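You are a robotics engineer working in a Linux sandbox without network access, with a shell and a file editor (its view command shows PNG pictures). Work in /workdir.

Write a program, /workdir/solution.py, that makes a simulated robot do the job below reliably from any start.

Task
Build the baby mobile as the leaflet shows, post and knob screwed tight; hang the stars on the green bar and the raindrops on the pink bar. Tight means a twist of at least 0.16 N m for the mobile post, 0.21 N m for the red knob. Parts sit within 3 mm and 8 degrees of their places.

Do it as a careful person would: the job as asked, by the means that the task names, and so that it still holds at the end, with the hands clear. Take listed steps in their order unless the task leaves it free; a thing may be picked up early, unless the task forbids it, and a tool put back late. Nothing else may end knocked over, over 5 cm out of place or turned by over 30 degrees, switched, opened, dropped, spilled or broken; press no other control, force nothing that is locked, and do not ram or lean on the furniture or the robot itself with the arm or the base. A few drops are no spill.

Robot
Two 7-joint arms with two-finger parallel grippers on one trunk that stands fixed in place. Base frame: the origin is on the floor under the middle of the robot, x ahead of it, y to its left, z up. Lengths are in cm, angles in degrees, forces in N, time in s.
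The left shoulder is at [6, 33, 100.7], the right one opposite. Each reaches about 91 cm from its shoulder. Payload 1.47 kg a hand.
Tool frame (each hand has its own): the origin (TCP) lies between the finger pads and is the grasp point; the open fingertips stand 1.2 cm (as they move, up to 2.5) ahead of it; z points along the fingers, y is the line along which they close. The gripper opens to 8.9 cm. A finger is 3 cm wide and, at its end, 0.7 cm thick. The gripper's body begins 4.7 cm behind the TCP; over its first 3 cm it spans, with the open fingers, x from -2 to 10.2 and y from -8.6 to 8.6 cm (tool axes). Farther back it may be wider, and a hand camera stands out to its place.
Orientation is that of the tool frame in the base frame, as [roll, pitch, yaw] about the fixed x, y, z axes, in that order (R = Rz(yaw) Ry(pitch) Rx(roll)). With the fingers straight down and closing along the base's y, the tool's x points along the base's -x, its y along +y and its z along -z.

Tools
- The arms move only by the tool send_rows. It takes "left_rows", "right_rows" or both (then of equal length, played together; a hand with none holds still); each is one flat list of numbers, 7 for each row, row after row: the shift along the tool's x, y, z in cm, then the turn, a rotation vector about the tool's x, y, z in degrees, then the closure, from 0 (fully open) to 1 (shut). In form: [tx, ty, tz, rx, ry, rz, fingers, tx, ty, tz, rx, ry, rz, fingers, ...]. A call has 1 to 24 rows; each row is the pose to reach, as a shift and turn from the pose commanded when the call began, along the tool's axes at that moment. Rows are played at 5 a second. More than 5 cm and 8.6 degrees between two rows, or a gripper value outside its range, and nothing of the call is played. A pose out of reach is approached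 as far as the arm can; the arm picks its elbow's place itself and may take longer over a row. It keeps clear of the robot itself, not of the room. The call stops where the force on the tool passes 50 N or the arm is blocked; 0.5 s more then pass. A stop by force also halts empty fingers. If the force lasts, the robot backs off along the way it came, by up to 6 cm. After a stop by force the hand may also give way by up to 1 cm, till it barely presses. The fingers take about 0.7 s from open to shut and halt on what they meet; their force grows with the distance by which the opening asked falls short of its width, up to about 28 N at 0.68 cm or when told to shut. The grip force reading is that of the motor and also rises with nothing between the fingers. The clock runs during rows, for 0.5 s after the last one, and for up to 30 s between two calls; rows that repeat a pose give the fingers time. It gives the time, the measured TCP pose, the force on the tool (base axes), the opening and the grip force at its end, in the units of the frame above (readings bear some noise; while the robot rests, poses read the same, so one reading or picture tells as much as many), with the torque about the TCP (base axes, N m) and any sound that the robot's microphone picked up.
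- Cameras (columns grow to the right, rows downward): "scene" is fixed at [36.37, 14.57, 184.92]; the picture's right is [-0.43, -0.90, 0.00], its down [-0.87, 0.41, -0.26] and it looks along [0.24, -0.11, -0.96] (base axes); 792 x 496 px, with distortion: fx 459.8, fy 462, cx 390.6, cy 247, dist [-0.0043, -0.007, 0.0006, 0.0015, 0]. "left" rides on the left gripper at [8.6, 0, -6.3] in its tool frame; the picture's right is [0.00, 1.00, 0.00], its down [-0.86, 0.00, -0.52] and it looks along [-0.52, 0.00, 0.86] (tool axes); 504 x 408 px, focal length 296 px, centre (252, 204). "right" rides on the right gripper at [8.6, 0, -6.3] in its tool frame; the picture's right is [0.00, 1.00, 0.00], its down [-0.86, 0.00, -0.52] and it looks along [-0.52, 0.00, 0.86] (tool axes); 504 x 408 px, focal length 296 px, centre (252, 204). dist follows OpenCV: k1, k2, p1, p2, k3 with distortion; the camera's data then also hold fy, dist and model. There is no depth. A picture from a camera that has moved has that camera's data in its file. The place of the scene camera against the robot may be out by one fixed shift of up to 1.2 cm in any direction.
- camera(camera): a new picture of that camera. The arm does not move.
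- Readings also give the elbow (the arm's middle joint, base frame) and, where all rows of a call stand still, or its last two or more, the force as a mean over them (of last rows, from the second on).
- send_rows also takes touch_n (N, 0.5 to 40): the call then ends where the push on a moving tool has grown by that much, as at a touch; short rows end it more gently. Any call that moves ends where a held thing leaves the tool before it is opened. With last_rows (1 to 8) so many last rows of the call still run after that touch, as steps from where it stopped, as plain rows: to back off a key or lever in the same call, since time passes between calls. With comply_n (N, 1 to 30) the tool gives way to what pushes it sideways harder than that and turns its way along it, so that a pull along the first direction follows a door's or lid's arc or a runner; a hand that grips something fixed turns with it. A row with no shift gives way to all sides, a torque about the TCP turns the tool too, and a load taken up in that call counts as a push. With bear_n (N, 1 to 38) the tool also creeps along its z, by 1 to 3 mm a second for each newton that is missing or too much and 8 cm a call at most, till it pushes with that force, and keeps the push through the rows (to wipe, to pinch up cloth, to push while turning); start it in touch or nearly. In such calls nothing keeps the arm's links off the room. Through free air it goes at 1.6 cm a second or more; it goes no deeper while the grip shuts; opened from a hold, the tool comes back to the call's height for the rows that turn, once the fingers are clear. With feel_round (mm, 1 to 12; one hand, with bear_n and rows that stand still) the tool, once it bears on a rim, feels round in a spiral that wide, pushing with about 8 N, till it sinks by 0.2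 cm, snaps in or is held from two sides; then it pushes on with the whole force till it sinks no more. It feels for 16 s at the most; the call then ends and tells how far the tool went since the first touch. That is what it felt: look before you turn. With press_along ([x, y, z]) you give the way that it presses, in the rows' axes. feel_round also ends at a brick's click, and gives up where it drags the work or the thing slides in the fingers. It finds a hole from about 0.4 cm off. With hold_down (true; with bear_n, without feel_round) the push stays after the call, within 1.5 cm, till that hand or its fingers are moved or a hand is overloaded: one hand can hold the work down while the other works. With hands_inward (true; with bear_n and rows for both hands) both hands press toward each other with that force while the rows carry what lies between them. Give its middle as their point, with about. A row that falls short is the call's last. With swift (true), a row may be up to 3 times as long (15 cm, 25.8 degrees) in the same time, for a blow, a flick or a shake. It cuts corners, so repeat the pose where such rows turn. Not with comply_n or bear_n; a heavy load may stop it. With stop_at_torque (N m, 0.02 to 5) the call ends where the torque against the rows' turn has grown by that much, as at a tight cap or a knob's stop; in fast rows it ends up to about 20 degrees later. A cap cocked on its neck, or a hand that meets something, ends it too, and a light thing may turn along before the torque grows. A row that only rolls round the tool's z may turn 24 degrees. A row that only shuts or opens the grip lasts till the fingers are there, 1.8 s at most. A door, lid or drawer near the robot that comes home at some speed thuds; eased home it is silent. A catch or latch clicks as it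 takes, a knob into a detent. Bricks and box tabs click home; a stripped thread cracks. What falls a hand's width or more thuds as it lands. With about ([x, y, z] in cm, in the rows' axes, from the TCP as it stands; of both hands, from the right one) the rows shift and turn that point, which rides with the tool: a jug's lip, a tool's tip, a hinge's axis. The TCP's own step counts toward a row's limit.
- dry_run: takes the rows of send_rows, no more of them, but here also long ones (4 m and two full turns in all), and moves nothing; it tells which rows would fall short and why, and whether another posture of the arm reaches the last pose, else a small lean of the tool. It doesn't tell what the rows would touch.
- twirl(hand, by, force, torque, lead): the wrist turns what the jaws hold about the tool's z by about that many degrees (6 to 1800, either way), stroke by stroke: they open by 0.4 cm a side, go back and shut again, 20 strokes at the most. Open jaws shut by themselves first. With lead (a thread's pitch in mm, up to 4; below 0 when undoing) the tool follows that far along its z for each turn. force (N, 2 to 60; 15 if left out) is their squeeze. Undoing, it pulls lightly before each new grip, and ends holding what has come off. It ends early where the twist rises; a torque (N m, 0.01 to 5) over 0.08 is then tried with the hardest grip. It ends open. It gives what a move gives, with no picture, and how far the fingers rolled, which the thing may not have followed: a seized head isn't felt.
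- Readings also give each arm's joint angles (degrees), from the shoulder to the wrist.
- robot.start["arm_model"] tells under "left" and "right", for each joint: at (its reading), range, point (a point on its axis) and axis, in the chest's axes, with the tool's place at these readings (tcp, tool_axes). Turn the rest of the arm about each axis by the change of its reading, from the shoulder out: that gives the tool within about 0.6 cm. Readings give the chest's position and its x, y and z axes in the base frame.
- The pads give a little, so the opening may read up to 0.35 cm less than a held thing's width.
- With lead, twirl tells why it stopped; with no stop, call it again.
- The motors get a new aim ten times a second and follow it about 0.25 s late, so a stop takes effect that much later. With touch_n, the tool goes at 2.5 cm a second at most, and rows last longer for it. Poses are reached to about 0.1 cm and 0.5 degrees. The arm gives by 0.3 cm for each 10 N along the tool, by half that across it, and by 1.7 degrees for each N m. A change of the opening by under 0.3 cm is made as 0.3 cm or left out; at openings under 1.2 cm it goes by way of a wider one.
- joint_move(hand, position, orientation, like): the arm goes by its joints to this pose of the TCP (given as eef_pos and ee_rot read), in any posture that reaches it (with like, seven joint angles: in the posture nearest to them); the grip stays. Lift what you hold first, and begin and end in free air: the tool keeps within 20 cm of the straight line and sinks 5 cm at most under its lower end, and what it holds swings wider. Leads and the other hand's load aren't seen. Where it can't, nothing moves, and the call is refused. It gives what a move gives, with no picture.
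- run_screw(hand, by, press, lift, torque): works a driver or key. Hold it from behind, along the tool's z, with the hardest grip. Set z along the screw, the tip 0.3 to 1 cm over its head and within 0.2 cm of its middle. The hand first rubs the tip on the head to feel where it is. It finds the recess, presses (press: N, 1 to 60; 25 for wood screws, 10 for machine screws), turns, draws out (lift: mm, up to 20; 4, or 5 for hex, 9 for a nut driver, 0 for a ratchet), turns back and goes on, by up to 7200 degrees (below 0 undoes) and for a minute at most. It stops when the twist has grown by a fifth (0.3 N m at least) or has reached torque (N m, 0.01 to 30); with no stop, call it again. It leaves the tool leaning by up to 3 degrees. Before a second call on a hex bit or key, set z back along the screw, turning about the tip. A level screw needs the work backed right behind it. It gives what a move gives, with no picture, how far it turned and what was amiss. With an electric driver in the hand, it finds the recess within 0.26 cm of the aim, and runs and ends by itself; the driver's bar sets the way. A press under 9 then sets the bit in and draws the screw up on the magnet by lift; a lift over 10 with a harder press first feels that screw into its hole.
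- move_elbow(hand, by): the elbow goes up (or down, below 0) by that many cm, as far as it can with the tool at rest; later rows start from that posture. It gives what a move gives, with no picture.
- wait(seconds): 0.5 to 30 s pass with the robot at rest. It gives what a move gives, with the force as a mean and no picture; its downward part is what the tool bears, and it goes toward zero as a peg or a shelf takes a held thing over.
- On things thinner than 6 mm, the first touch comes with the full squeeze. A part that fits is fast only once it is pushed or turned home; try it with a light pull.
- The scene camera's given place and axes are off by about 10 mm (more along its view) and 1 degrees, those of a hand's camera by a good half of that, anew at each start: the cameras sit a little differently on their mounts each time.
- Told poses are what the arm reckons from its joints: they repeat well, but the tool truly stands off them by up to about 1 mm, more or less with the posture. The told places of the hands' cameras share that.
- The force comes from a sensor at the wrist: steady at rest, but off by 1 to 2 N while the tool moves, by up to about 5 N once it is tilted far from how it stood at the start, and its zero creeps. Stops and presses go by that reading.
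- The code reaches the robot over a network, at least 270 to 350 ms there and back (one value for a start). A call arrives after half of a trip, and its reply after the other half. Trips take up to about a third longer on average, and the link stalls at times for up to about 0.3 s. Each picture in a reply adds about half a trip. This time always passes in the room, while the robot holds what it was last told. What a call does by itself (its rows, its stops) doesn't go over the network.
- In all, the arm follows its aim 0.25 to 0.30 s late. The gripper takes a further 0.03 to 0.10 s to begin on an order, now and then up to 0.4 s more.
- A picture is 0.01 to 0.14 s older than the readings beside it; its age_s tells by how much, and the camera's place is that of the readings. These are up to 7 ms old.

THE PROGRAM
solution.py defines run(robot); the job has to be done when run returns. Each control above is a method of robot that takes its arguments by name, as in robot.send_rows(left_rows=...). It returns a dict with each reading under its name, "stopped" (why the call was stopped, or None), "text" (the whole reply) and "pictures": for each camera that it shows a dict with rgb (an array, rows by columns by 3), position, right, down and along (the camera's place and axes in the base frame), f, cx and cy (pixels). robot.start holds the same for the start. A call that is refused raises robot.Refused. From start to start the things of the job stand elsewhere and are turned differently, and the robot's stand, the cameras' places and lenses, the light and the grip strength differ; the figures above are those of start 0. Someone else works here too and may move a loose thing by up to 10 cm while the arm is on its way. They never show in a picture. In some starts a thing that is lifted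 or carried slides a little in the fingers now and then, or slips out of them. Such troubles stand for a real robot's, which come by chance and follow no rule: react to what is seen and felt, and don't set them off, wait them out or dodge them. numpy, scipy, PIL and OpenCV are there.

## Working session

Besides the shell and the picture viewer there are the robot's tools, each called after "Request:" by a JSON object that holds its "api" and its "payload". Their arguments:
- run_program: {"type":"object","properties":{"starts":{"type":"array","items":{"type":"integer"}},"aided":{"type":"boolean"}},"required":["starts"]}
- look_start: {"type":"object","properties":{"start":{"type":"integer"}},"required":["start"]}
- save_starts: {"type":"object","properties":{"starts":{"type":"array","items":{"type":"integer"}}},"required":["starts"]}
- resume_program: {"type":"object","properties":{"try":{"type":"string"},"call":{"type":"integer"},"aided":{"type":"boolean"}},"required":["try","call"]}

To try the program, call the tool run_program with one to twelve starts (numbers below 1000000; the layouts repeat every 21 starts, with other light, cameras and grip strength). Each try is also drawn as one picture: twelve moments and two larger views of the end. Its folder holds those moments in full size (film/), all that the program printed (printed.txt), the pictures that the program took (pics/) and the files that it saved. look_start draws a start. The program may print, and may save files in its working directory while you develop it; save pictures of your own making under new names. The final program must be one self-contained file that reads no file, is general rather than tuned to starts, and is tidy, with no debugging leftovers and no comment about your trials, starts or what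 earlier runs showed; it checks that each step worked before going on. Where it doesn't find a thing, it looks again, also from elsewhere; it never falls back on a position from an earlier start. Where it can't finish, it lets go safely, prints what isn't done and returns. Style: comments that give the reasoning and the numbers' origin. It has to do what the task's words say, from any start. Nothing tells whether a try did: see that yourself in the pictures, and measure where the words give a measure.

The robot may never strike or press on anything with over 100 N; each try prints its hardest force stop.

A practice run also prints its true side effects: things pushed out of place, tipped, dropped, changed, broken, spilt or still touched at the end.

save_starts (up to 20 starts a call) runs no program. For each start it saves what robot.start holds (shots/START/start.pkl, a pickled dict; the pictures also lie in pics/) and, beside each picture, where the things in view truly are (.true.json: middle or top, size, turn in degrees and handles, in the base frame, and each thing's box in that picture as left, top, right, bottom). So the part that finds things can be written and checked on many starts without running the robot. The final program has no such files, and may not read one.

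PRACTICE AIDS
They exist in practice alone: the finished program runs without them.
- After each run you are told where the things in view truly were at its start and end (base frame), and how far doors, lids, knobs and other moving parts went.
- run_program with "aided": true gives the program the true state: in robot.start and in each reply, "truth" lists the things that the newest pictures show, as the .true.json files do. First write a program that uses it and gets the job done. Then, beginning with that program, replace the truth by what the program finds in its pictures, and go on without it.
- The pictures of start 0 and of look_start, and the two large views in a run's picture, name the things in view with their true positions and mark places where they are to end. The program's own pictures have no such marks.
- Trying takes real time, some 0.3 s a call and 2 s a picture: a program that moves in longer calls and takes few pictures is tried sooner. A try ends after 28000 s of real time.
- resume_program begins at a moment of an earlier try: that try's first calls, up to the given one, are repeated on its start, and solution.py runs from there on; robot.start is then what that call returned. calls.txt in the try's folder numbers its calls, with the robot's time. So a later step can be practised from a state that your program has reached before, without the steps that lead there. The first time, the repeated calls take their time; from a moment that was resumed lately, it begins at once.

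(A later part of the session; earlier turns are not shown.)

```bash
cd /workdir; cat m/0_head.py m/1_parts.py
```

```text
"""Builds the baby mobile: foot, post, drum, green bar, pink bar, knob, stars, raindrops.

Every part has a solid model. Its outline is fitted to the edges in the pictures, on the table,
in the fingers and on the mobile. A small planner chooses arm, grip and path from those poses.
Each step looks, acts and checks; one that did not work is begun again from a fresh look.

Units are cm, degrees, N and N m. A pose is a 4 x 4 matrix; most functions also take stacks.
"""
import contextlib
import copy
import functools
import itertools
from collections import namedtuple

import cv2
import numpy as np
from scipy.spatial import ConvexHull, cKDTree
from scipy.spatial.transform import Rotation

TABLE = 74.0  # height of the table top
X, Y, Z = np.eye(3)


class Trouble(Exception):
    """An attempt did not work; its step may be begun again from a fresh look."""


# ---------------------------------------------------------------- geometry

def norm(v):
    return np.linalg.norm(v, axis=-1)


def unit(v):
    return v / np.maximum(norm(v), 1e-9)[..., None]


def ramp(value, zero, one):
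    return np.clip((value - zero) / (one - zero), 0, 1)


def wrap(angle, period=360):
    return (angle + period / 2) % period - period / 2


def shift(offset):
    offset = np.asarray(offset, float)
    pose = np.tile(np.eye(4), offset.shape[:-1] + (1, 1))
    pose[..., :3, 3] = offset
    return pose


def turn(rotation_vector):
    vector = np.asarray(rotation_vector, float)
    pose = shift(np.zeros_like(vector))
    pose[..., :3, :3] = Rotation.from_rotvec(vector, degrees=True).as_matrix()
    return pose


def turns(axis, angles):
    return turn(np.outer(angles, axis))


def swing(pose, point, rotation_vector):
    """The pose after a turn about a point, both in the outer frame."""
    return shift(point) @ turn(rotation_vector) @ shift(-point) @ pose


def frame(z, x, origin=(0, 0, 0)):
    z = unit(np.asarray(z, float))
    y = unit(np.cross(z, x))
    pose = shift(origin)
    pose[:3, :3] = np.column_stack([np.cross(y, z), y, z])
    return pose


def place(pose):
    return pose[..., :3, 3]


def rotation_vector(pose):
    return Rotation.from_matrix(pose[..., :3, :3]).as_rotvec(degrees=True)


def carry(pose, points):
    """Points of the pose's own frame, in the outer frame."""
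    return points @ np.swapaxes(pose[..., :3, :3], -1, -2) + place(pose)[..., None, :]


def heading(v):
    return np.degrees(np.arctan2(v[..., 1], v[..., 0]))


def toward(angle):
    return np.array([np.cos(np.radians(angle)), np.sin(np.radians(angle)), 0])


def angle_between(a, b):
    return np.degrees(np.arccos(np.clip(np.sum(unit(a) * unit(b), -1), -1, 1)))


def thin(points, cell):
    """Indices of one point for each grid cell."""
    return np.unique(np.floor(points / cell).astype(int), axis=0, return_index=True)[1]


def grid(reach, cell):
    """Points of a level square grid round the origin."""
    steps = np.arange(-reach, reach, cell)
    return np.stack(np.meshgrid(steps, steps, [0.0]), -1).reshape(-1, 3)


def level_distance(a, b):
    return norm((a - b)[..., :2])


inverse = np.linalg.inv


def alike(a, b, distance, angle):
    return norm(place(a) - place(b)) < distance and norm(rotation_vector(a @ inverse(b))) < angle


# ---------------------------------------------------------------- solid models

class Piece:
    """A convex solid of one colour, with sample points along its edges and on its faces."""

    def __init__(self, colour, corners):
        corners = np.asarray(corners, float)
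        hull = ConvexHull(corners)
        self.colour, self.corners = colour, corners
        self.centre = corners.mean(0)
        self.radius = norm(corners - self.centre).max()
        self.planes = hull.equations[thin(hull.equations + 5e-5, 1e-4)]
        edges, skin = [], []
        for i, (triangle, neighbours) in enumerate(zip(hull.simplices, hull.neighbors)):
            for k, j in enumerate(neighbours):
                if i < j and hull.equations[i, :3] @ hull.equations[j, :3] < 0.99999:
                    a, b = corners[np.delete(triangle, k)]
                    count = int(norm(b - a) / 0.25) + 1
                    rest = np.r_[unit(b - a), self.centre, hull.equations[i], hull.equations[j]]
                    points = a + np.outer((np.arange(count) + 0.5) / count, b - a)
                    edges.append(np.c_[points, np.tile(rest, (count, 1))])
            a, b, c = corners[triangle]
            u, v = np.meshgrid(*(np.linspace(0, 1, int(norm(side) / 0.5) + 2)
                                 for side in (b - a, c - a)))
            inside = u + v <= 1
            skin.append(a + np.outer(u[inside], b - a) + np.outer(v[inside], c - a))
        self.edges = np.vstack(edges)  # point, direction, piece's centre, the two faces' planes
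        self.skin = np.vstack(skin)


def box(colour, xs, ys, zs):
    return Piece(colour, list(itertools.product(xs, ys, zs)))


def lathe(colour, profile, axis=Z, sides=24):
    """A round piece from (radius, position along the axis) pairs."""
    spokes = carry(turns(axis, np.arange(sides) * 360 / sides), Y[None])[:, 0]
    return Piece(colour, np.vstack([r * spokes + h * axis for r, h in profile]))


def hole(radius, height):
    """The mouth of a hole, drawn as a thin disc on its face."""
    return lathe('hole', [(radius, height - 0.01), (radius, height + 0.01)])


# A place to grip: the pads close along the axis, and the fingertips reach past the point by an
# overlap between least and most. The planner prefers grips of low cost.
Grip = namedtuple('Grip', 'point axis width least most cost')
SAME, SPINS = np.eye(4)[None], turns(Z, range(0, 360, 15))


class Shape:
    """A kind of part.

    rests: turns that lay it on a stable side, those that suit the job better first.
    twins: turns that leave it as it was.
    """

    def __init__(self, colour, pieces, rests=SAME, twins=SAME, grips=()):
        self.colour, self.pieces, self.twins, self.grips = colour, pieces, twins, grips
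        self.corners = np.vstack([p.corners for p in pieces])
        self.centre = (self.corners.min(0) + self.corners.max(0)) / 2
        self.radius = norm(self.corners - self.centre).max()
        self.edges = np.vstack([p.edges for p in pieces])
        self.edge_colours = np.concatenate([[p.colour] * len(p.edges) for p in pieces])
        skin = np.vstack([p.skin for p in pieces])
        self.skin = skin[thin(skin, 0.5)]
        rests = np.array(rests) @ shift(-self.centre)
        self.rests = shift(np.outer(-carry(rests, self.corners)[..., 2].min(1), Z)) @ rests

    def distance(self, points):
        """How far the points are outside it: exact off its faces, a little short off its edges."""
        return np.min([(points @ p.planes[:, :3].T + p.planes[:, 3]).max(-1) for p in self.pieces], 0)

    def plus(self, other, pose, colour=None):
        """This shape with another one added to it."""
        added = [Piece(colour or p.colour, carry(pose, p.corners)) for p in other.pieces]
        return Shape(self.colour, self.pieces + added)

    def rest_of(self, pose):
        """The number of the rest that is nearest to this pose."""
        ups = (pose @ self.twins)[:, 2, :3]
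        return int((ups @ self.rests[:, 2, :3].T).max(0).argmax())


def cross_bar(colour, notch):
    """A bar along x; its half-depth notch is on top (notch = 1) or underneath (-1)."""
    def block(xs, zs):  # with its long edges rounded
        return Piece(colour, [*itertools.product(xs, (-1.2, 1.2), np.multiply(zs, 0.88)),
                              *itertools.product(xs, (-1.12, 1.12), zs)])

    pieces = [block((-1.225, 1.225), (0, -0.8 * notch)), hole(0.55, 0), hole(0.55, -0.8 * notch)]
    bead = [(0.43, 12.53), (0.7, 12.88), (0.71, 13.36), (0.3, 13.8)]
    for end in (-1, 1):
        pieces += [block((1.225 * end, 10 * end), (-0.8, 0.8)), lathe('wood', bead, X * end, 12),
                   lathe('wood', [(0.43, 10), (0.43, 12.6)], X * end, 12)]
    # 3.4 cm off the middle the fingers clear the other bar and leave the hole in view.
    grips = [Grip(X * x, axis, width, -0.1, 0.9, x / 3 - 1) for x in (3.4, 5.8, 8.3)
             for axis, width in ((Y, 2.4), (Z, 1.6))]
    return Shape(colour, pieces, turns(X, (0, 90, 180)), turns(Z, (0, 180)), grips)


def ornament(colour, polygons, middle, edge_rests, body_grips):
    """An ornament cut from 1.6 cm board: its ring round the z axis, its body toward -x."""
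    ring = [[r * toward(b) for r in (1.15, 1.8) for b in (a, a + 15)] for a in range(0, 360, 15)]
    pieces = [Piece(colour, [corner + z * Z for corner in polygon for z in (-0.8, 0.8)])
              for polygon in ring + polygons]
    rests = [np.eye(4)] + [frame(-toward(a), Z).T for a in edge_rests]
    grips = [Grip(0 * X, toward(90 + a), 3.6, -0.1, 0.9, abs(a) / 40) for a in range(-45, 46, 15)]
    grips += [Grip(middle, Z, 1.6, 0, 1.2, 1)] + body_grips
    return Shape(colour, pieces, rests, turns(X, (0, 180)), grips)


def star():
    middle = -4.17 * X
    arm = ((0, 0), (1.6, -36), (2.78, -3.5), (2.78, 3.5), (1.6, 36))
    arms = [[middle + r * toward(a + b) for r, b in arm] for a in range(0, 360, 72)]
    # One pad takes a point, the other the two points opposite.
    grips = [Grip(middle + 0.23 * toward(a), toward(a), 5.1, -0.1, 0.9, 2.5) for a in (72, -72)]
    return ornament('yellow', arms, middle, (180, 108), grips)


def raindrop():
    middle = -5.45 * X
    outline = [middle + 2.3 * toward(a) for a in range(60, 301, 10)]
    outline += [-1.65 * X + y * Y for y in (-0.5, 0.5)]
    grips = [Grip(middle, toward(90 + a), 4.6, -0.1, 0.9, 0.8) for a in (-15, 0, 15)]
    return ornament('blue', [outline], middle, (82,), grips)


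# Outer sizes are those of the parts; the inner ones were measured in close pictures of them.
FOOT = Shape('wood', [lathe('wood', [(7.5, 0), (7.52, 2.0), (7.2, 2.4)], sides=64),
                      lathe('steel', [(0.4, 2.4), (0.4, 3.7)], sides=12)],
             twins=SPINS, grips=[Grip(3.2 * Z, Y, 0.8, -0.25, 0.55, 0)])
# Lying, the post rests on its base and the end of its shaft. From above, the fingers only reach
# the shaft's last centimetre before the stud meets the palm.
POST = Shape('wood', [lathe('wood', [(2.2, 0), (2.2, 1.7), (1.25, 3.0)], sides=32),
                      lathe('wood', [(1.25, 3.0), (1.25, 17.0)]),
                      lathe('wood', [(0.5, 17.0), (0.5, 21.5)], sides=16),
                      lathe('steel', [(0.37, 21.5), (0.37, 22.8)], sides=12)],
             turns(Y, (0, 93.5)), SPINS,
             [Grip(Z * h, Y, 2.5, 0.35, 1.2, abs(h - 9) / 8) for h in (4.6, 7, 9.5, 12, 14.5)]
             + [Grip(Z * 16.45, Y, 2.5, 0.5, 0.55, 1.5)])
DRUM = Shape('white', [lathe('shade', [(2.8, -1.45), (2.8, 1.45)], sides=40),
                       *(lathe('white', [(2.8, z), (2.8, 0.98 * z)], sides=40) for z in (-1.5, 1.5)),
                       hole(0.55, 1.5), hole(0.55, -1.5)],
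             turns(Y, (0, 90)), np.vstack([SPINS, turn(180 * Y) @ SPINS]),
             [Grip(0 * Z, Y, 5.6, -0.3, 0.9, 0)])
KNOB = Shape('red', [lathe('red', [(1.03, -1.4), (1.6, -0.8), (1.6, 0.67), (0.85, 1.4)]),
                     hole(0.42, -1.4)],
             turns(Y, (0, 90, 180)), SPINS, [Grip(0 * Z, Y, 3.2, 0, 0.6, 0)])
GREEN, PINK, STAR, RAINDROP = cross_bar('green', 1), cross_bar('pink', -1), star(), raindrop()
# The leaflet is a 42 cm sheet that leans back over its base; its lower edge is the x axis.
LEAN = np.tan(np.radians(30))
LEAFLET = Shape('paper', [Piece('paper', [(x, y + (z - 0.3) * LEAN, z) for x in (-21, 21)
                                          for y in (0, 0.1) for z in (0.3, 26.5)]),
                          box('mask', (-21, 21), (0.8, 19.3), (0, 0.1))])

# Where each part belongs in the foot's frame, from stacking their heights. The pegs are free from
# 10 to 12.6 cm, and a ring hangs with its middle 0.72 cm under its peg's axis.
PLAY = 0.72
HUNG = turns(Z, (0, 180, 90, 270)) @ frame(X, Z, (11.3, 0, 23.2 - PLAY))
PLACES = {POST: [shift(2.4 * Z)], DRUM: [shift(20.9 * Z)], GREEN: [shift(23.2 * Z)],
          PINK: [shift(23.2 * Z) @ turn(90 * Z)], KNOB: [shift(25.4 * Z)],
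          STAR: HUNG[:2], RAINDROP: HUNG[2:]}
# The room that the mobile takes up, whichever way its bars point.
ENVELOPE = Shape('mask', [lathe('mask', [(radius, low), (radius, high)])
                          for radius, low, high in ((7.5, 0, 2.4), (2.2, 0, 26.8), (13.8, 22.4, 24))])


class Body:
    """A thing and where it is: in the base frame or, while it is held, in its tool's frame."""

    def __init__(self, name, shape, pose=None, holder=None):
        self.name, self.shape, self.pose, self.holder = name, shape, pose, holder
        self.sure = False  # whether a hand's camera has seen it there

    def at(self, pose):
        return Body(self.name, self.shape, pose, self.holder)

    def seen_from(self, view):
        """Its pose in the base frame at the time of that picture."""
        return view.tool @ self.pose if self.holder else self.pose

    @property
    def middle(self):
        return carry(self.pose, self.shape.centre[None])[0]

    @property
    def height(self):
        """Of its lowest point over the table."""
        return carry(self.pose, self.shape.corners)[:, 2].min() - TABLE

    def laid_flat(self):
        """As it would lie on the table, on the stable side that is nearest to its pose."""
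        ups = (self.shape.rests[:, None] @ self.shape.twins)[..., 2, :3].reshape(-1, 3) @ self.pose[:3, :3].T
        up = ups[ups[:, 2].argmax()]
        level = self.at(swing(self.pose, self.middle, unit(np.cross(up, Z)) * angle_between(up, Z)))
        return self.at(shift(-level.height * Z) @ level.pose)


# ---------------------------------------------------------------- the hand's own shape

OPEN = 8.88  # widest opening
PAD = 1.5    # half a finger's width


def fingertip(gap):
    """How far the fingertips stand ahead of the TCP: the linkage draws them back as it opens."""
    return np.interp(gap, (0, 1.3, 2.7, 4.5, 6.2, OPEN), (2.44, 2.51, 2.53, 2.39, 2.1, 1.26))


# Each finger as its camera sees it, from the pad's face and the tip; fitted to many pictures.
# Pieces of the colour 'mask' only hide things.
FINGERS = [Shape('black', [box('black', (-1.61, 1.61), (side * 0.055, side * 0.67), (-3.0, -0.44)),
                           box('black', (-1.39, 1.39), (side * -0.025, side * 0.055), (-5.5, -0.35)),
                           box('mask', (-1.3, 1.75), (side * 0.055, side * 1.0), (-6.5, -2.3)),
                           box('mask', (-1.0, 2.0), (side * 0.3, side * 4.5), (-8.0, -4.0))])
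           for side in (-1, 1)]


def hand_balls(gap):
    """Balls (x, y, z, radius) in the tool frame that fill the hand at this opening."""
    tip, balls = fingertip(gap), []
    knuckle = np.array([np.interp(gap, (1.8, OPEN), ends) for ends in ((4.6, 7.2), (-4.7, -6.8))])
    for side in (-1, 1):
        balls += [(x, side * (gap / 2 + y), tip, 0) for x in (-PAD, PAD) for y in (0, 0.7)]
        for xs, depths, r in (((-1.15, 0, 1.15), (0.35, 1.0), 0.35),
                              ((-0.85, 0.85), (1.7, 2.7, 3.7), 0.65)):
            balls += [(x, side * (gap / 2 + r), tip - d, r) for x in xs for d in depths]
        for y, z in np.linspace((gap / 2 + 1.6, tip - 5), knuckle, 3):
            balls.append((0, side * y, z, 1.5))
        balls += [(0, side * 2.8, -7.3, 2.6), (0, side * 1.6, -11.5, 3.8)]
    balls += [(0, 0, -7.3, 2.6), (-4.3, 0, -10.2, 2.5), (9.2, 0, -8.3, 2.1), (6.3, 0, -10.2, 1.5)]
    return np.array(balls + [(0, 0, z, 4.2) for z in (-16, -20, -24)])


class Holds(namedtuple('Holds', 'poses widths prices')):
    """Ways to hold a part: the tool's poses in the part's frame, and the widths between the pads."""

    def where(self, choice):
        return Holds(*(field[choice] for field in self))

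    def dearer(self, extra):
        """With these prices added: the cheapest first, and those of infinite price left out."""
        prices = self.prices + extra
        order = np.argsort(prices)[:np.isfinite(prices).sum()]
        return Holds(self.poses, self.widths, prices).where(order)

    @property
    def count(self):
        return len(self.prices)


@functools.cache
def holds_of(shape):
    """Each grip from every side, at several depths, in the pads' middle or toward their edges."""
    around = (turns(Y, range(0, 360, 15))[:, None] @ turns(Z, (0, 180))).reshape(-1, 4, 4)
    found = []
    for grip in shape.grips:
        facing = X if grip.axis @ Z else Z
        base = frame(facing, np.cross(grip.axis, facing), grip.point)
        balls = hand_balls(grip.width + 0.6)
        for overlap in np.arange(grip.most, grip.least - 0.01, -0.2):
            for aside in (0, -0.8, 0.8):
                poses = base @ around @ shift((aside, 0, overlap - fingertip(grip.width)))
                poses = poses[(shape.distance(carry(poses, balls[:, :3])) - balls[:, 3]).min(1) > 0.19]
                # A part's origin is its hole, which the camera should see.
                hidden = ramp(-place(inverse(poses))[:, 0], 1, 3)
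                prices = grip.cost + 2 * (grip.most - overlap) + 0.8 * abs(aside) + hidden
                found += [(twin @ poses, np.full(len(poses), grip.width), prices) for twin in shape.twins]
    holds = Holds(*map(np.concatenate, zip(*found)))
    return holds.where(thin(holds.poses.reshape(-1, 16) + 0.0123, 0.05))
```

```bash
cd /workdir; cat m/2_vision.py
```

```text
# ---------------------------------------------------------------- pictures

# Hue (middle, half-width) and the saturation at which a colour starts and is sure, once the table
# has been balanced to grey. Pink is washed out to pale lilac where the light glances off it.
HUES = {'wood': (34, 13, 0.22, 0.38), 'yellow': (50, 9, 0.30, 0.50), 'green': (120, 30, 0.15, 0.35),
        'blue': (205, 20, 0.22, 0.42), 'pink': (325, 26, 0.08, 0.25), 'red': (2, 11, 0.35, 0.58)}


def tint(colour, rgb):
    """How much each pixel looks like that colour, from 0 to 1; the table is (1, 1, 1)."""
    hue, saturation, value = np.moveaxis(cv2.cvtColor(rgb, cv2.COLOR_RGB2HSV), -1, 0)
    if colour in HUES:
        middle, width, faint, sure = HUES[colour]
        return (ramp(np.abs(wrap(hue - middle)), width + 5, width - 3)
                * ramp(saturation, faint, sure) * ramp(value, 0.1, 0.25))
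    if colour == 'ink':
        return ramp(saturation, 0.25, 0.45)
    if colour == 'black':
        return ramp(value, 0.7, 0.3)
    if colour == 'grey':
        return ramp(saturation, 0.2, 0.1) * ramp(value, 0.3, 0.5) * ramp(value, 1.45, 1.25)
    # Upright paper catches less light than the white drum's top.
    return ramp(saturation, 0.3, 0.2) * ramp(value, 1.03, 1.2 if colour == 'paper' else 1.4)


def in_work_area(points, nearest=40, farthest=115, spread=72):
    """Whether points lie in the sector ahead of the robot where its table can be."""
    distance = norm(points[..., :2])
    return (distance > nearest) & (distance < farthest) & (np.abs(heading(points)) < spread)


class Camera:
    """A camera's pose in the frame that carries it: as told, and a correction that is fitted."""

    def __init__(self, picture, carrier=np.eye(4)):
        self.told = inverse(carrier) @ frame(picture['along'], picture['right'], picture['position'])
        self.error = np.eye(4)


class View:
    """One picture, with the pose of the tool that took it and that tool's fingers."""

    def __init__(self, picture, camera, tool=np.eye(4), fingers=()):
        self.camera, self.tool, self.fingers = camera, tool, list(fingers)
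        self.matrix = np.array([[picture['f'], 0, picture['cx'] - 0.5],
                                [0, picture.get('fy', picture['f']), picture['cy'] - 0.5], [0, 0, 1]])
        self.rgb = picture['rgb'].astype(np.float32)
        if 'dist' in picture:
            self.rgb = cv2.undistort(self.rgb, self.matrix, np.asarray(picture['dist']))
        self.size = np.array(self.rgb.shape[1::-1])
        self.rgb /= np.float32(self.table_colour())

    def without_fingers(self):
        view = copy.copy(self)
        view.fingers = []
        return view

    def table_colour(self):
        """The grey table shows this picture's colour cast and exposure."""
        pixels = np.mgrid[:self.size[0]:4, :self.size[1]:4].reshape(2, -1).T
        rays, eye = self.rays(pixels) @ self.pose[:3, :3].T, place(self.pose)
        spots = eye + rays * ((TABLE - eye[2]) / np.minimum(rays[:, 2:], -1e-3))
        on_table = in_work_area(spots, 58, 95, 55)
        colours = self.rgb[pixels[:, 1], pixels[:, 0]][on_table if on_table.mean() > 0.1 else ...]
        colours = np.vstack([colours[colours.min(1) > 45], (128, 128, 128)])
        hues, cast = colours / colours.mean(1, keepdims=True), np.ones(3)
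        for spread in (0.25, 0.12, 0.06):
            distance = norm(hues - cast)
            grey = distance <= max(spread, distance.min())
            cast = np.median(hues[grey], 0)
        return cast * np.median(colours[grey].mean(1))

    @property
    def pose(self):
        return self.tool @ self.camera.told @ self.camera.error

    def pixels(self, local):
        """Pixels of points in the camera's frame; those behind it land outside the picture."""
        scaled = local / np.maximum(local[..., 2:], 1e-3)
        return np.where(local[..., 2:] > 1, (scaled @ self.matrix.T)[..., :2], -1e4)

    def project(self, points):
        return self.pixels(carry(inverse(self.pose), points))

    def rays(self, pixels):
        """Rays in the camera's frame, each of depth 1."""
        return np.c_[pixels, np.ones(len(pixels))] @ inverse(self.matrix).T

    def inside(self, pixels, border=5):
        return ((pixels > border) & (pixels < self.size - 1 - border)).all(-1)

    def sample(self, layer, points):
        """A layer's values at the points' pixels; zero outside the picture."""
        column, row = np.moveaxis(np.clip(self.project(points) + 1.5, 0, self.size + 1).astype(int), -1, 0)
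        return np.pad(layer, 1)[row, column]

    def uncovered(self, bodies):
        """1 for the pixels that show neither these bodies nor the fingers."""
        layer = np.ones(self.rgb.shape[:2], np.float32)
        for body in (*bodies, *self.fingers):
            for piece in body.shape.pieces:
                local = carry(inverse(self.pose) @ body.seen_from(self), piece.corners)
                if local[:, 2].max() > 1.5:
                    pixels = self.pixels(np.maximum(local, (-np.inf, -np.inf, 1.5)))
                    cv2.fillConvexPoly(layer, cv2.convexHull(np.int32(pixels + 0.5)), 0)
        return layer

    def cast(self, pixels, bodies):
        """Depth and colour of the first piece along each pixel's ray."""
        rays = self.rays(pixels)
        depth, colour = np.full(len(rays), np.inf), np.full(len(rays), '', 'U8')
        for body in (*bodies, *self.fingers):
            to_body = inverse(body.seen_from(self)) @ self.pose
            eye, ways = place(to_body), rays @ to_body[:3, :3].T
            lines = unit(ways)

            def passing(solid):
                offset = solid.centre - eye
                return np.flatnonzero(offset @ offset - (lines @ offset) ** 2 < solid.radius ** 2)

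            for piece in body.shape.pieces if len(passing(body.shape)) else ():
                near = passing(piece)
                slope = ways[near] @ piece.planes[:, :3].T + 1e-12
                reach = -(piece.planes[:, :3] @ eye + piece.planes[:, 3]) / slope
                enter = np.where(slope < 0, reach, 0).max(1)
                hit = (enter < np.where(slope > 0, reach, np.inf).min(1)) & (enter < depth[near])
                depth[near[hit]], colour[near[hit]] = enter[hit], piece.colour
        return depth, colour


# ---------------------------------------------------------------- fitting outlines to edges

class Outline:
    """Points of a body's outline that a view should show, each with the colours on its two sides."""

    def __init__(self, view, body, others):
        self.view, self.body = view, body
        edges, colours = body.shape.edges, body.shape.edge_colours
        eye = np.r_[place(inverse(body.seen_from(view)) @ view.pose), 1]
        rim = ((edges[:, 9:13] @ eye > 0) != (edges[:, 13:17] @ eye > 0)) & (colours != 'mask')
        self.edges, inner = edges[rim], colours[rim]
        local, pixels, normals = self.projected()
        keep = np.flatnonzero(view.inside(pixels))
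        keep = keep[thin(np.c_[pixels[keep], np.round(normals[keep]) * 2.5], 2.5)]
        depth, outer = view.cast(pixels[keep] + 1.5 * normals[keep], [body, *others])
        shown = (depth > local[keep, 2] - 0.3) & (outer != inner[keep]) & (outer != 'mask')
        self.edges, self.inner, self.outer = self.edges[keep[shown]], inner[keep[shown]], outer[shown]

    def projected(self):
        """The points in the camera's frame, their pixels, and their outward normals in the picture."""
        pose = inverse(self.view.pose) @ self.body.seen_from(self.view)
        local = carry(pose, self.edges[:, :3])
        across = np.cross(local, self.edges[:, 3:6] @ pose[:3, :3].T)
        across *= np.sign(np.sum(across * (local - carry(pose, self.edges[:, 6:9])), 1))[:, None]
        return local, self.view.pixels(local), unit(across[:, :2])

    def search(self, reach):
        """Looks for each point's edge within reach (cm) along its normal.

        Returns the points, normals, offsets in pixels, and how convincing each edge is (0 to 1).
        """
        local, pixels, normals = self.projected()
        step = np.maximum(reach * self.view.matrix[0, 0] / np.maximum(local[:, 2], 1) / 12, 0.5)
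        along = np.arange(-16, 17) * step[:, None]
        spots = (pixels[:, None] + along[..., None] * normals[:, None]).astype(np.float32)
        rgb = cv2.remap(self.view.rgb, spots[..., 0], spots[..., 1], cv2.INTER_LINEAR,
                        borderMode=cv2.BORDER_REPLICATE)
        # Shading darkens a part's side and the table at its foot, so hue tells more than brightness.
        hues = 1.5 * rgb / (rgb.mean(-1, keepdims=True) + 0.5)
        signal = np.where(np.isin(self.inner, list(HUES))[:, None, None], hues, rgb)
        change = norm(signal[:, 5:-3] - signal[:, 3:-5])
        # The right edge has the part's colour on its inner side only; a hole, on its outer side.
        fits = np.full(change.shape, 0.7)
        for colour in {*self.inner, *self.outer} & {*HUES, 'white', 'paper', 'black'}:
            score = tint(colour, rgb)
            drop = score[:, :-8] - score[:, 8:]
            fits[self.inner == colour] = drop[self.inner == colour]
            mouth = (self.inner == 'hole') & (self.outer == colour)
            fits[mouth] = 0.5 - 0.5 * drop[mouth]
        merit = np.sqrt(change) * (np.maximum(fits, 0) + 0.15)
        best = (merit * (1 - 0.5 * np.linspace(-1, 1, 25) ** 2)).argmax(1)
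        rows = np.arange(len(best))
        window = np.clip(best[:, None] + np.arange(-2, 3), 0, 24)
        weights = change[rows[:, None], window] ** 4 + 1e-12
        offset = ((weights * window).sum(1) / weights.sum(1) - 12) * step
        return local, normals, offset, ramp(merit[rows, best], 0.05, 0.25)


class Fit(namedtuple('Fit', 'body good bad')):
    """A fitted body, and how many of its outline points do and do not lie on an edge."""

    @property
    def support(self):
        return self.good / (self.good + self.bad + 5)

    @property
    def worth(self):
        """For comparing fits of one thing: few misses tell more than many hits."""
        return self.good ** 0.5 * self.support ** 3


# How far a pose may well be off: three shifts, and three turns about the body's middle.
FIXED = (1e-4,) * 6
LEVEL = (1, 1, 1e-4, 1e-4, 1e-4, 15)  # on the table, as it lay before
LYING = (1, 1, 0.1, 0.7, 0.7, 15)     # on the table
LEANING = (1.5, 1.5, 1, 12, 12, 15)   # on some other part
GRIPPED = (0.6, 0.1, 0.5, 2, 8, 2)    # between the pads, in the tool's axes
STANDING = (1, 1, 0.1, 0.3, 0.3, 10)  # the mobile
UPRIGHT = (1, 1, 0.3, 0.3, 0.3, 1)    # a screw on its stud


def fit(bodies, slacks, views, others=(), reaches=(1.2, 0.6, 0.3, 0.15), camera=None):
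    """Moves the bodies' outlines onto the edges in the views, by robust least squares.

    Returns a Fit for each body and leaves the given ones as they are. A camera that is given
    has its error fitted too.
    """
    first, bodies = bodies, [body.at(body.pose) for body in bodies]
    slack = np.r_[np.ravel(slacks), (0.6, 0.6, 0.6, 0.7, 0.7, 0.7) if camera else FIXED]
    for reach in reaches:
        outlines = [(k, Outline(view, body, [b for b in (*bodies, *others) if b is not body]))
                    for k, body in enumerate(bodies) for view in views]
        for _ in range(3):
            pairs = [(b.middle - a.middle, b.pose @ inverse(a.pose)) for a, b in zip(first, bodies)]
            error = camera.error if camera else np.eye(4)
            moved = np.concatenate([np.r_[offset, rotation_vector(turned)]
                                    for offset, turned in pairs + [(place(error), error)]])
            matrix, vector = np.diag(slack ** -2.0), -moved / slack ** 2
            good, bad = np.zeros((2, len(bodies)))
            for k, outline in outlines:
                if not len(outline.edges):
                    continue
                view, body = outline.view, bodies[k]
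                local, normals, offset, merit = outline.search(reach)
                scale = view.matrix[0, 0] / np.maximum(local[:, 2], 1)
                pull = np.c_[normals, -np.sum(normals * local[:, :2], 1) / local[:, 2]] * scale[:, None]
                to_camera = inverse(view.pose) @ body.seen_from(view) @ inverse(body.pose)
                lever = local - carry(to_camera, body.middle[None])
                rows = np.zeros((len(local), len(slack)))
                rows[:, 6 * k:6 * k + 3] = pull @ to_camera[:3, :3]
                rows[:, 6 * k + 3:6 * k + 6] = np.radians(np.cross(lever, pull) @ to_camera[:3, :3])
                rows[:, -6:] = -np.c_[pull, np.radians(np.cross(local, pull))]
                # Neighbouring points share their errors, so each counts as if it were 2 px off.
                spread = 0.7 + 0.35 * reach * scale
                weight = merit / (1 + (offset / spread) ** 2) ** 2 / (1.3 + spread) ** 2
                matrix += rows.T @ (rows * weight[:, None])
                vector += rows.T @ (offset * weight)
                agree = merit * ramp(np.abs(offset) - 0.04 * scale, 2.0, 1.0)
                good[k] += agree.sum()
                bad[k] += (1 - agree).sum()
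            steps = np.linalg.solve(matrix, vector).reshape(-1, 6)
            for body, step in zip(bodies, steps):
                body.pose = shift(step[:3]) @ swing(body.pose, body.middle, step[3:])
            if camera:
                camera.error = camera.error @ shift(steps[-1, :3]) @ turn(steps[-1, 3:])
    return [Fit(*values) for values in zip(bodies, good, bad)]


def refit(body, views, others, reaches=(1.2, 0.6, 0.3, 0.15)):
    """Fits a loose body flat on the table, or on something else if the edges clearly say so."""
    flat = body.laid_flat()
    result, = fit([flat], [LYING], views, others, reaches)
    if result.support < 0.9 and abs(flat.middle[2] - body.middle[2]) > 0.2:
        raised, = fit([body], [LYING], views, others, reaches)
        result = raised if raised.worth > 1.1 * result.worth else result
    if result.support < 0.9 and len(views) > 1:
        leaning, = fit([body], [LEANING], views, others, (2.0, *reaches))
        if leaning.worth > 1.25 * result.worth and leaning.support > 0.7 and leaning.body.height > -0.25:
            return leaning
    return result


# ---------------------------------------------------------------- finding things

def probes(shape, rest):
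    """Points on the top of a resting shape, and points on the table around it."""
    skin = carry(rest, np.vstack([0.85 * p.skin + 0.15 * p.centre for p in shape.pieces
                                  if p.colour == shape.colour]))
    inner = skin[skin[:, 2] > 0.3 * skin[:, 2].max()]
    footprint = carry(rest, shape.skin) * (X + Y)
    cell = max(0.7, shape.radius / 8)
    around = grid(shape.radius + 2 * cell, 0.4)
    outer = around[np.abs(cKDTree(footprint).query(around)[0] - 1.3 * cell) < 0.2]
    return inner[thin(inner, cell)], outer[thin(outer, 1.5 * cell)] + 0.5 * Z


def guesses(view, shape, others, spots):
    """(score, pose) for ways the shape may lie on the spots: its colour on it, grey round it."""
    shown = view.uncovered(others)
    own, grey = tint(shape.colour, view.rgb) * shown, tint('grey', view.rgb) * shown
    spots = spots[thin(spots, max(0.6, shape.radius / 12))]
    found = []
    for rest in shape.rests:
        inner, outer = probes(shape, rest)
        cross = carry(rest, shape.centre[None]) + 0.9 * np.array([X, Y, -X, -Y, 0 * Z])
        ring = carry(SPINS, np.array([(shape.radius + 1.5) * X]))[:, 0]
        near = spots[view.sample(own, spots[:, None] + cross).max(1) > 0.3]
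        near = near[view.sample(grey, near[:, None] + ring).mean(1) > 0.12]
        upright = len(shape.twins) > 2 and abs(rest[2, 2]) > 0.9
        yaws = turns(Z, [0] if upright else np.arange(0, 360, np.clip(100 / shape.radius, 6, 30)))
        scores = np.array([
            view.sample(1.5 * own - 0.5 * shown, near[:, None] + carry(yaw, inner)).mean(1)
            + view.sample(0.5 * grey - own, near[:, None] + carry(yaw, outer)).mean(1) for yaw in yaws])
        for _ in range(2 if len(near) else 0):
            j, i = np.unravel_index(scores.argmax(), scores.shape)
            found.append((scores[j, i], shift(near[i]) @ yaws[j] @ rest))
            scores[np.ix_(yaws[:, 0, :2] @ yaws[j, 0, :2] > 0, norm(near - near[i]) < shape.radius)] = -1
    return found


def leaflet_guesses(view, shape, others, spots):
    """Its paper is as pale as the robot's arms, so the leaflet is known by its printed pictures."""
    def on_sheet(*rows):  # (height, places across), read off a picture of it
        return np.array([(x, (z - 0.3) * LEAN, z) for z, xs in rows for x in xs])

    printed = on_sheet((19, (-17, -13)), (12.6, (-15, -5, 5, 15)), (9.7, (-15, -5, 5, 15)),
                       (6.3, (-10,)), (4.2, (9, 11)), (2.3, (-10,)))
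    blank = on_sheet((2, (-19, -15, -4, 0, 4, 16, 19)), (5.5, (-19, -15, -4, 16, 19)))
    paper, grey = tint('paper', view.rgb) * view.uncovered(others), tint('grey', view.rgb)
    ink = cv2.dilate(tint('ink', view.rgb), np.ones((5, 5), np.uint8))
    spots = spots[thin(spots, 1.0)]
    spots = spots[view.sample(paper, spots + 3 * Z) > 0.2]
    if not len(spots):
        return []
    poses = (shift(spots)[:, None] @ turns(Z, range(-160, -10, 3))).reshape(-1, 4, 4)
    scores = (view.sample(ink, carry(poses, printed)).mean(1)
              * view.sample(paper * (1 - ink), carry(poses, blank)).mean(1)
              * view.sample(grey, carry(poses, np.outer(range(-18, 19, 6), X) - 2 * Y)).mean(1))
    return [(scores.max() ** (1 / 3), poses[scores.argmax()])]


def locate(body, views, others, spots):
    """The best Fit of the body on any of the spots, or None if it is not in the views."""
    guess = leaflet_guesses if body.shape is LEAFLET else guesses
    found = [each for view in views for each in guess(view, body.shape, others, spots)]
    found.sort(key=lambda each: -each[0])
    best, most, rests = None, 0, []
    reaches = (max(1.2, body.shape.radius / 8), 1.0, 0.5, 0.15)
    for score, pose in found:
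        rests.append(body.shape.rest_of(pose))
        if score > max(0.3, 0.6 * found[0][0]) and rests.count(rests[-1]) <= 3:
            result = refit(body.at(pose), views, others, reaches)
            # Some rests differ only in a hole or notch; the usual one wins unless the edges object.
            worth = result.worth * score ** 0.5 * (1 if rests[-1] else 1.1)
            if result.support > 0.45 and worth > most:
                best, most = result, worth
    return best


def table_sides(view, points):
    """Half-planes (a, b, c), with a x + b y + c < 0 on the table that the points rest on.

    Its top measures 130 x 72 cm. Each pair of sides is tried at every place round the points, and
    only what lies between all the well-marked pairs counts as table.
    """
    rgb = cv2.GaussianBlur(view.rgb, (0, 0), 0.8)

    def pairs(normal, width):
        along, across = points @ normal, points @ np.cross(Z, normal)
        offsets = np.arange(along.max() - width, along.min(), 0.4)
        line = np.outer(np.linspace(across.min(), across.max(), 60), np.cross(Z, normal)) + TABLE * Z
        marks = np.zeros(len(offsets))
        for side, outward in ((offsets, -0.8), (offsets + width, 0.8)) if len(offsets) else ():
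            inner, outer, deep = (np.dstack([view.sample(rgb[..., c], line + np.outer(side + step, normal)[:, None])
                                             for c in range(3)]) for step in (-outward, outward, -4 * outward))
            step = norm(inner - outer) - norm(inner - deep)  # the table itself is plain
            marks += (ramp(step, 0.02, 0.2) * tint('grey', inner) * outer.any(-1)).mean(1)
        return [(mark, [np.r_[-normal[:2], offset], np.r_[normal[:2], -offset - width]])
                for mark, offset in zip(marks, offsets)]

    def well_marked(found):
        best = max(mark for mark, _ in found)
        return np.vstack([sides for mark, sides in found if mark >= 0.9 * best - 0.08])

    long_sides = well_marked([pair for yaw in range(-60, 61) for pair in pairs(toward(yaw), 72)])
    return np.vstack([long_sides, well_marked(pairs(toward(heading(long_sides[1::2].mean(0)) + 90), 130))])
```

```bash
cd /workdir; cat m/3_arm.py
```

```text
# ---------------------------------------------------------------- arm kinematics

class Chain:
    """One arm's joints, in degrees, from the model that the robot gives at the start."""

    def __init__(self, start, side):
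        model = start['arm_model'][side]
        chest, tool = shift(start['chest position']), shift(model['tcp'])
        chest[:3, :3] = np.transpose(start['chest axes'])
        tool[:3, :3] = np.transpose(model['tool_axes'])
        self.tool = chest @ frame(tool[:3, 2], tool[:3, 0], place(tool))
        self.at, self.range = np.array(model['at']), np.array(model['range'])
        self.points = carry(chest, np.array(model['point']))
        self.axes = unit(np.array(model['axis']) @ chest[:3, :3].T)
        # With all joints at zero the arm stands straight up in the x-z plane.
        upright, points, axes = (part[0] for part in self.forward(np.zeros((1, 7))))
        self.shoulder = points[0]
        self.signs = np.sign(axes @ (Y + Z))
        links = np.diff(points[[0, 3, 4]], axis=0)
        self.lengths, self.slants = norm(links), np.arctan2(links[:, 0], links[:, 2])
        self.wrist_side, _, self.wrist_back = np.abs(place(upright) - points[4])

    def forward(self, joints):
        """Tool poses, joint points and joint axes for a stack of joint angles."""
        steps = turn(((joints - self.at)[..., None] * self.axes).reshape(-1, 3)).reshape(-1, 7, 4, 4)
        steps[..., :3, 3] = self.points - np.einsum('njab,jb->nja', steps[..., :3, :3], self.points)
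        for j in range(1, 7):
            steps[:, j] = steps[:, j - 1] @ steps[:, j]
        points = np.einsum('njab,jb->nja', steps[..., :3, :3], self.points) + place(steps)
        return steps[:, 6] @ self.tool, points, np.einsum('njab,jb->nja', steps[..., :3, :3], self.axes)

    def solve(self, poses):
        """Elbow-up joint angles for a stack of tool poses, and their strain (inf: out of reach)."""
        up, down = self.branch(poses, 1), self.branch(poses, -1)
        better = down[1] < up[1]
        return np.where(better[:, None], down[0], up[0]), np.where(better, down[1], up[1])

    def branch(self, poses, bend):
        """The wrist sits to the forearm's side of the tool's axis, so the two are found in turns."""
        along, (upper, fore) = poses[:, :3, 2], self.lengths
        back = place(poses) - self.wrist_back * along - self.shoulder
        forearm = unit(back) - 0.4 * Z
        for _ in range(6):
            side = -bend * unit(forearm - along * np.sum(forearm * along, 1, keepdims=True))
            wrist = back + self.wrist_side * side
            out, span = unit(wrist * (X + Y)), norm(wrist)
            elbow = np.arccos(np.clip((span ** 2 - upper ** 2 - fore ** 2) / (2 * upper * fore), -1, 1))
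            lean = (np.arctan2(norm(wrist[:, :2]), wrist[:, 2])
                    - np.arctan2(fore * np.sin(elbow), upper + fore * np.cos(elbow)))
            dip = (lean + elbow - self.slants[1])[:, None]
            before, forearm = forearm, out * np.sin(dip) + Z * np.cos(dip)
        hinge = np.cross(along, side)

        def roll(a, b, axis):
            return np.arctan2(np.sum(np.cross(a, b) * axis, 1), np.sum(a * b, 1))

        joints = np.degrees(np.column_stack([
            np.arctan2(out[:, 1], out[:, 0]), lean - self.slants[0], 0 * lean,
            elbow + self.slants[0] - self.slants[1], roll(np.cross(Z, out), hinge, forearm),
            roll(forearm, along, hinge), roll(-side, poses[:, :3, 0], along)])) * self.signs
        room = np.minimum(joints - self.range[:, 0], self.range[:, 1] - joints).min(1)
        elbow, wrist_turn, wrist_bend = np.degrees(elbow), np.abs(joints[:, 4]), np.abs(joints[:, 5])
        reached = (elbow > 12) & (room > 12) & (wrist_turn < 135) & (norm(forearm - before) < 0.02)
        # A straight elbow or wrist leaves the arm no way to make small corrections.
        strain = (2 * ramp(elbow, 40, 10) ** 2 + ramp(room, 40, 10) + ramp(wrist_bend, 35, 10)
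                  + (wrist_turn / 110) ** 2 + (joints[:, 6] / 220) ** 2 + 0.5 * (bend < 0))
        return joints, np.where(reached, strain, np.inf)

    def follow(self, poses, joints):
        """The joint angles by which the robot will track these rows, or None if it cannot.

        Like its controller, this takes the least joint motion from each row to the next.
        """
        path = []
        for pose in poses:
            before = joints
            for _ in range(8):
                now, points, axes = (part[0] for part in self.forward(joints[None]))
                error = np.r_[(place(pose) - place(now)) / 30,
                              np.radians(rotation_vector(pose @ inverse(now)))]
                if norm(error) < 2e-3:
                    break
                jacobian = np.vstack([np.cross(axes, place(now) - points).T / 30, axes.T])
                joints = joints + np.degrees(
                    jacobian.T @ np.linalg.solve(jacobian @ jacobian.T + 1e-3 * np.eye(6), error))
            room = np.minimum(joints - self.range[:, 0], self.range[:, 1] - joints).min()
            if norm(error) > 4e-3 or room < 2 or np.abs(joints - before).max() > 25:
                return None
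            path.append(joints)

    def links(self, joints):
        """Balls along the forearm and wrist, for a stack of joint angles."""
        points = self.forward(joints)[1]
        share = np.linspace(0, 1, 5)[:, None]
        return points[:, 3, None] * (1 - share) + points[:, 4, None] * share, np.full(5, 6.0)


def straight(start, goal, step=3.0, step_angle=7.0):
    """Rows along a straight line, with no more than these steps between them."""
    offset, vector = place(goal) - place(start), rotation_vector(goal @ inverse(start))
    count = int(max(norm(offset) / step, norm(vector) / step_angle)) + 1
    share = np.arange(1, count + 1)[:, None] / count
    poses = turn(share * vector) @ start
    poses[:, :3, 3] = place(start) + share * offset
    return poses


class Room:
    """What must not be touched: the table's plane and the skins of the given bodies."""

    FAR = 4.0  # larger gaps are all as good

    def __init__(self, bodies):
        points = [carry(b.pose, b.shape.skin) for b in bodies] + [np.zeros((1, 3))]
        self.tree = cKDTree(np.vstack(points))

    def gap(self, centres, radii, table=True):
        """For each set of balls, its least distance from anything."""
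        distance = self.tree.query(centres, distance_upper_bound=np.max(radii) + self.FAR)[0]
        if table:
            distance = np.minimum(distance, centres[..., 2] - TABLE)
        return np.minimum((distance - radii).min(-1), self.FAR)

    def hand_gap(self, poses, gap, table=True):
        balls = hand_balls(gap)
        return self.gap(carry(poses, balls[:, :3]), balls[:, 3], table)

    def body_gap(self, poses, shape, table=True):
        return self.gap(carry(poses, shape.skin[thin(shape.skin, 0.9)]), 0, table)


# ---------------------------------------------------------------- moving an arm

SPARE = 1.3  # how much wider than a part the fingers open


class Arm:
    """Moves one arm and keeps its latest readings."""

    def __init__(self, robot, side):
        self.robot, self.side = robot, side
        self.chain = Chain(robot.start, side)
        self.outward = np.sign(self.chain.shoulder[1])
        self.closure, self.held, self.parked = 0.0, None, False
        self.gripped = self.first_seen = None  # the held part's pose at first: as aimed, as fitted
        self.missed = []  # poses that it did not get to
        self.random = np.random.default_rng(0)
        self.read(robot.start)
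        self.camera = Camera(robot.start['pictures'][side], self.pose)

    def read(self, reply):
        def reading(name):
            return np.array(reply[f'{self.side}_{name}'], float)

        self.pose = shift(reading('eef_pos'))
        self.pose[:3, :3] = Rotation.from_euler('xyz', reading('ee_rot'), degrees=True).as_matrix()
        self.joints, self.gap = reading('joint angles'), float(reading('finger_gap'))
        self.force, self.torque = reading('contact_force'), reading('torque')

    def rest(self):
        self.read(self.robot.wait(seconds=0.5))

    def look(self):
        """A View from the hand, taken at rest so that picture and reading agree."""
        self.rest()
        picture = self.robot.camera(camera=self.side)['pictures'][self.side]
        fingers = [Body('finger', shape, shift((0, side * self.gap / 2, fingertip(self.gap))), self)
                   for shape, side in zip(FINGERS, (-1, 1))]
        return View(picture, self.camera, self.pose, fingers)

    def send(self, poses, **options):
        """Plays the poses as rows; tells why it stopped, if it did.

        Rows count from the measured pose, so each call also makes up for the last one's error.
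        """
        for first in range(0, len(poses), 24):
            steps = inverse(self.pose) @ np.array(poses[first:first + 24])
            rows = np.c_[place(steps), rotation_vector(steps), np.full(len(steps), self.closure)]
            reply = self.robot.send_rows(**{self.side + '_rows': rows.ravel().tolist()}, **options)
            self.read(reply)
            if self.held and self.gap < 0.3:
                lost = self.unload()
                lost.sure = False
                raise Trouble(f'the {lost.name} slipped out of the fingers')
            if reply['stopped']:
                return reply['stopped']
        return None

    def play(self, poses):
        self.parked = False
        stopped = self.send(poses)
        if stopped or norm(place(self.pose) - place(poses[-1])) > 1.0:
            self.missed.append(poses[-1])
            raise Trouble(f'the {self.side} arm did not arrive: {stopped or "out of reach"}')

    def line(self, goal, step=3.0, step_angle=7.0):
        self.play(straight(self.pose, goal, step, step_angle))

    def settle(self, goal):
        """Goes to a near pose as exactly as the readings can tell."""
        for _ in range(3):
            self.line(goal, 1.5, 5)
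            if alike(goal, self.pose, 0.035, 0.16):
                break

    def feel(self, goal, step=0.2, force=3.0):
        """Goes slowly toward the goal; True if it touched something on the way."""
        return bool(self.send(straight(self.pose, goal, step, 2), touch_n=force))

    def approach(self, goal):
        """Brings the empty fingers to a part, ready to stop should they meet something."""
        if not self.feel(goal, 0.4, 5):
            self.settle(goal)
        elif norm(place(goal) - place(self.pose)) > 0.4:
            self.missed.append(goal)
            raise Trouble(f'the {self.side} fingers met something')

    def fingers(self, gap):
        closure = float(np.clip(1 - gap / OPEN, 0, 1))
        if abs(closure - self.closure) > 0.01:
            self.closure = closure
            self.send([self.pose])

    def grip(self, width):
        """Shuts the fingers; True if they stop at that width. The pads give by up to 0.35 cm."""
        self.fingers(0)
        return -0.5 < self.gap - width < 0.3

    def let_go(self, back):
        """Opens a little and draws the fingers back along their length."""
        if self.closure == 1:
            self.fingers(self.gap + SPARE)
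        self.line(self.pose @ shift(-back * Z), 1.5)

    def unload(self):
        """Books the held body as lying where it is now."""
        body, self.held = self.held, None
        body.pose, body.holder = self.pose @ body.pose, None
        return body

    def upright(self, point, roll):
        """The tool pointing down at the point, rolled clockwise from the middle of the last joint."""
        pose = frame(-Z, point - self.chain.shoulder, point)
        return pose @ turn((roll + self.outward * self.chain.solve(pose[None])[0][0, 6]) * Z)

    def roll_to(self, goal, angle):
        """Rolls the empty hand by that angle about its own axis, and ends at the goal."""
        self.play(goal @ turns(Z, np.linspace(-angle, 0, int(abs(angle) / 20) + 2)))
        self.settle(goal)

    def clearance(self, room, poses, joints):
        """The least distance of hand, forearm and load from anything, for each pose."""
        gaps = np.minimum(room.hand_gap(poses, self.gap), room.gap(*self.chain.links(joints)))
        if self.held:
            gaps = np.minimum(gaps, room.body_gap(poses @ self.held.pose, self.held.shape))
        # The arm's own column stands under its shoulder; the hand is about 12 cm in radius.
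        return np.minimum(gaps, norm((place(poses) - self.chain.shoulder)[:, :2]) - 22)

    def rows_along(self, corners):
        """Evenly spaced rows, and their joint angles, along a polyline of joint angles."""
        joints = np.vstack([np.linspace(a, b, int(np.abs(b - a).max() / 2) + 2)
                            for a, b in zip(corners, corners[1:])])
        poses = self.chain.forward(joints)[0]
        steps = inverse(poses[:-1]) @ poses[1:]
        size = np.maximum(norm(place(steps)) / (3.0 if self.held else 4.0),
                          norm(rotation_vector(steps)) / 7.5)
        length = np.r_[0, np.cumsum(size)]
        marks = np.linspace(0, length[-1], int(length[-1]) + 2)
        joints = np.column_stack([np.interp(marks, length, column) for column in joints.T])
        return self.chain.forward(joints)[0], joints

    def route(self, goal, room, hazard):
        """Rows to the goal that keep clear of the room, or None.

        It tries the straight way in joint space, then ever longer detours over two random corners.
        hazard(points) is the price of carrying the load along those points.
        """
        (end,), (strain,) = self.chain.solve(goal[None])
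        if strain == np.inf:
            return None
        start, count = self.joints, 400
        share = self.random.choice((0, 0.15, 0.35), (count, 2, 1)) * [[1], [-1]] + [[0], [1]]
        detour = self.random.normal((0, -14, 0, 6, 0, 0, 0), (14, 14, 0, 18, 0, 10, 0), (count, 2, 7))
        detour[..., 5] -= detour[..., 1] + detour[..., 3]  # the wrist keeps the tool's pitch
        detour *= np.linspace(0, 1.5, count)[:, None, None]
        middle = np.clip(start + share * (end - start) + detour, *(self.chain.range + (8, -8)).T)
        corners = np.concatenate([np.tile(start, (count, 1, 1)), middle, np.tile(end, (count, 1, 1))], 1)
        halves = np.concatenate([corners, (corners[:, 1:] + corners[:, :-1]) / 2], 1)
        points = place(self.chain.forward(halves[:, [0, 4, 1, 5, 2, 6, 3]].reshape(-1, 7))[0])
        points = points.reshape(count, 7, 3)
        price = norm(np.diff(points, axis=1)).sum(1) + 0.1 * norm(np.diff(corners, axis=1)).sum(1)
        if self.held:
            price += hazard(points)
        at_ends = self.clearance(room, np.array([self.pose, goal]), np.array([start, end]))
        for margin in (2.5, 1.2):  # the arm cuts corners by about 1 cm
            for way in corners[np.argsort(price)]:
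                poses, joints = self.rows_along(way)
                poses[-1] = goal
                gone = np.r_[0, np.cumsum(norm(np.diff(place(poses), axis=0)))]
                need = np.minimum(margin, np.minimum(at_ends[0] + gone / 8,
                                                     at_ends[1] + (gone[-1] - gone) / 8) - 0.25)
                if (self.clearance(room, poses, joints) < need).any():
                    continue
                joints = self.chain.follow(poses, start)
                if joints is not None and room.gap(*self.chain.links(joints)).min() > 0.5:
                    return poses[1:]
        return None

    def strain(self, poses):
        """The price of each pose for this arm; poses like one that it has missed cost more."""
        strain = self.chain.solve(poses)[1]
        for missed in self.missed:
            parallel = norm((poses - missed)[:, :3, :3]).max(1) < 0.4
            strain += 3 * (parallel & (norm(place(poses) - place(missed)) < 12))
        return strain

    def park(self):
        """Also takes the elbow-up posture that all plans assume; rows slowly drift away from it."""
        joints = self.chain.solve(self.parking[None])[0][0]
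        if np.abs(joints - self.joints).max() > 8:
            angles = Rotation.from_matrix(self.parking[:3, :3]).as_euler('xyz', degrees=True)
            self.read(self.robot.joint_move(hand=self.side, position=place(self.parking).tolist(),
                                            orientation=angles.tolist(), like=joints.tolist()))
        self.parked = True

    @property
    def parking(self):
        """Beside the work, high over the table, the camera facing away from the robot."""
        return frame(-Z, X + 0.4 * self.outward * Y, self.chain.shoulder + (27, 12 * self.outward, 3))
```

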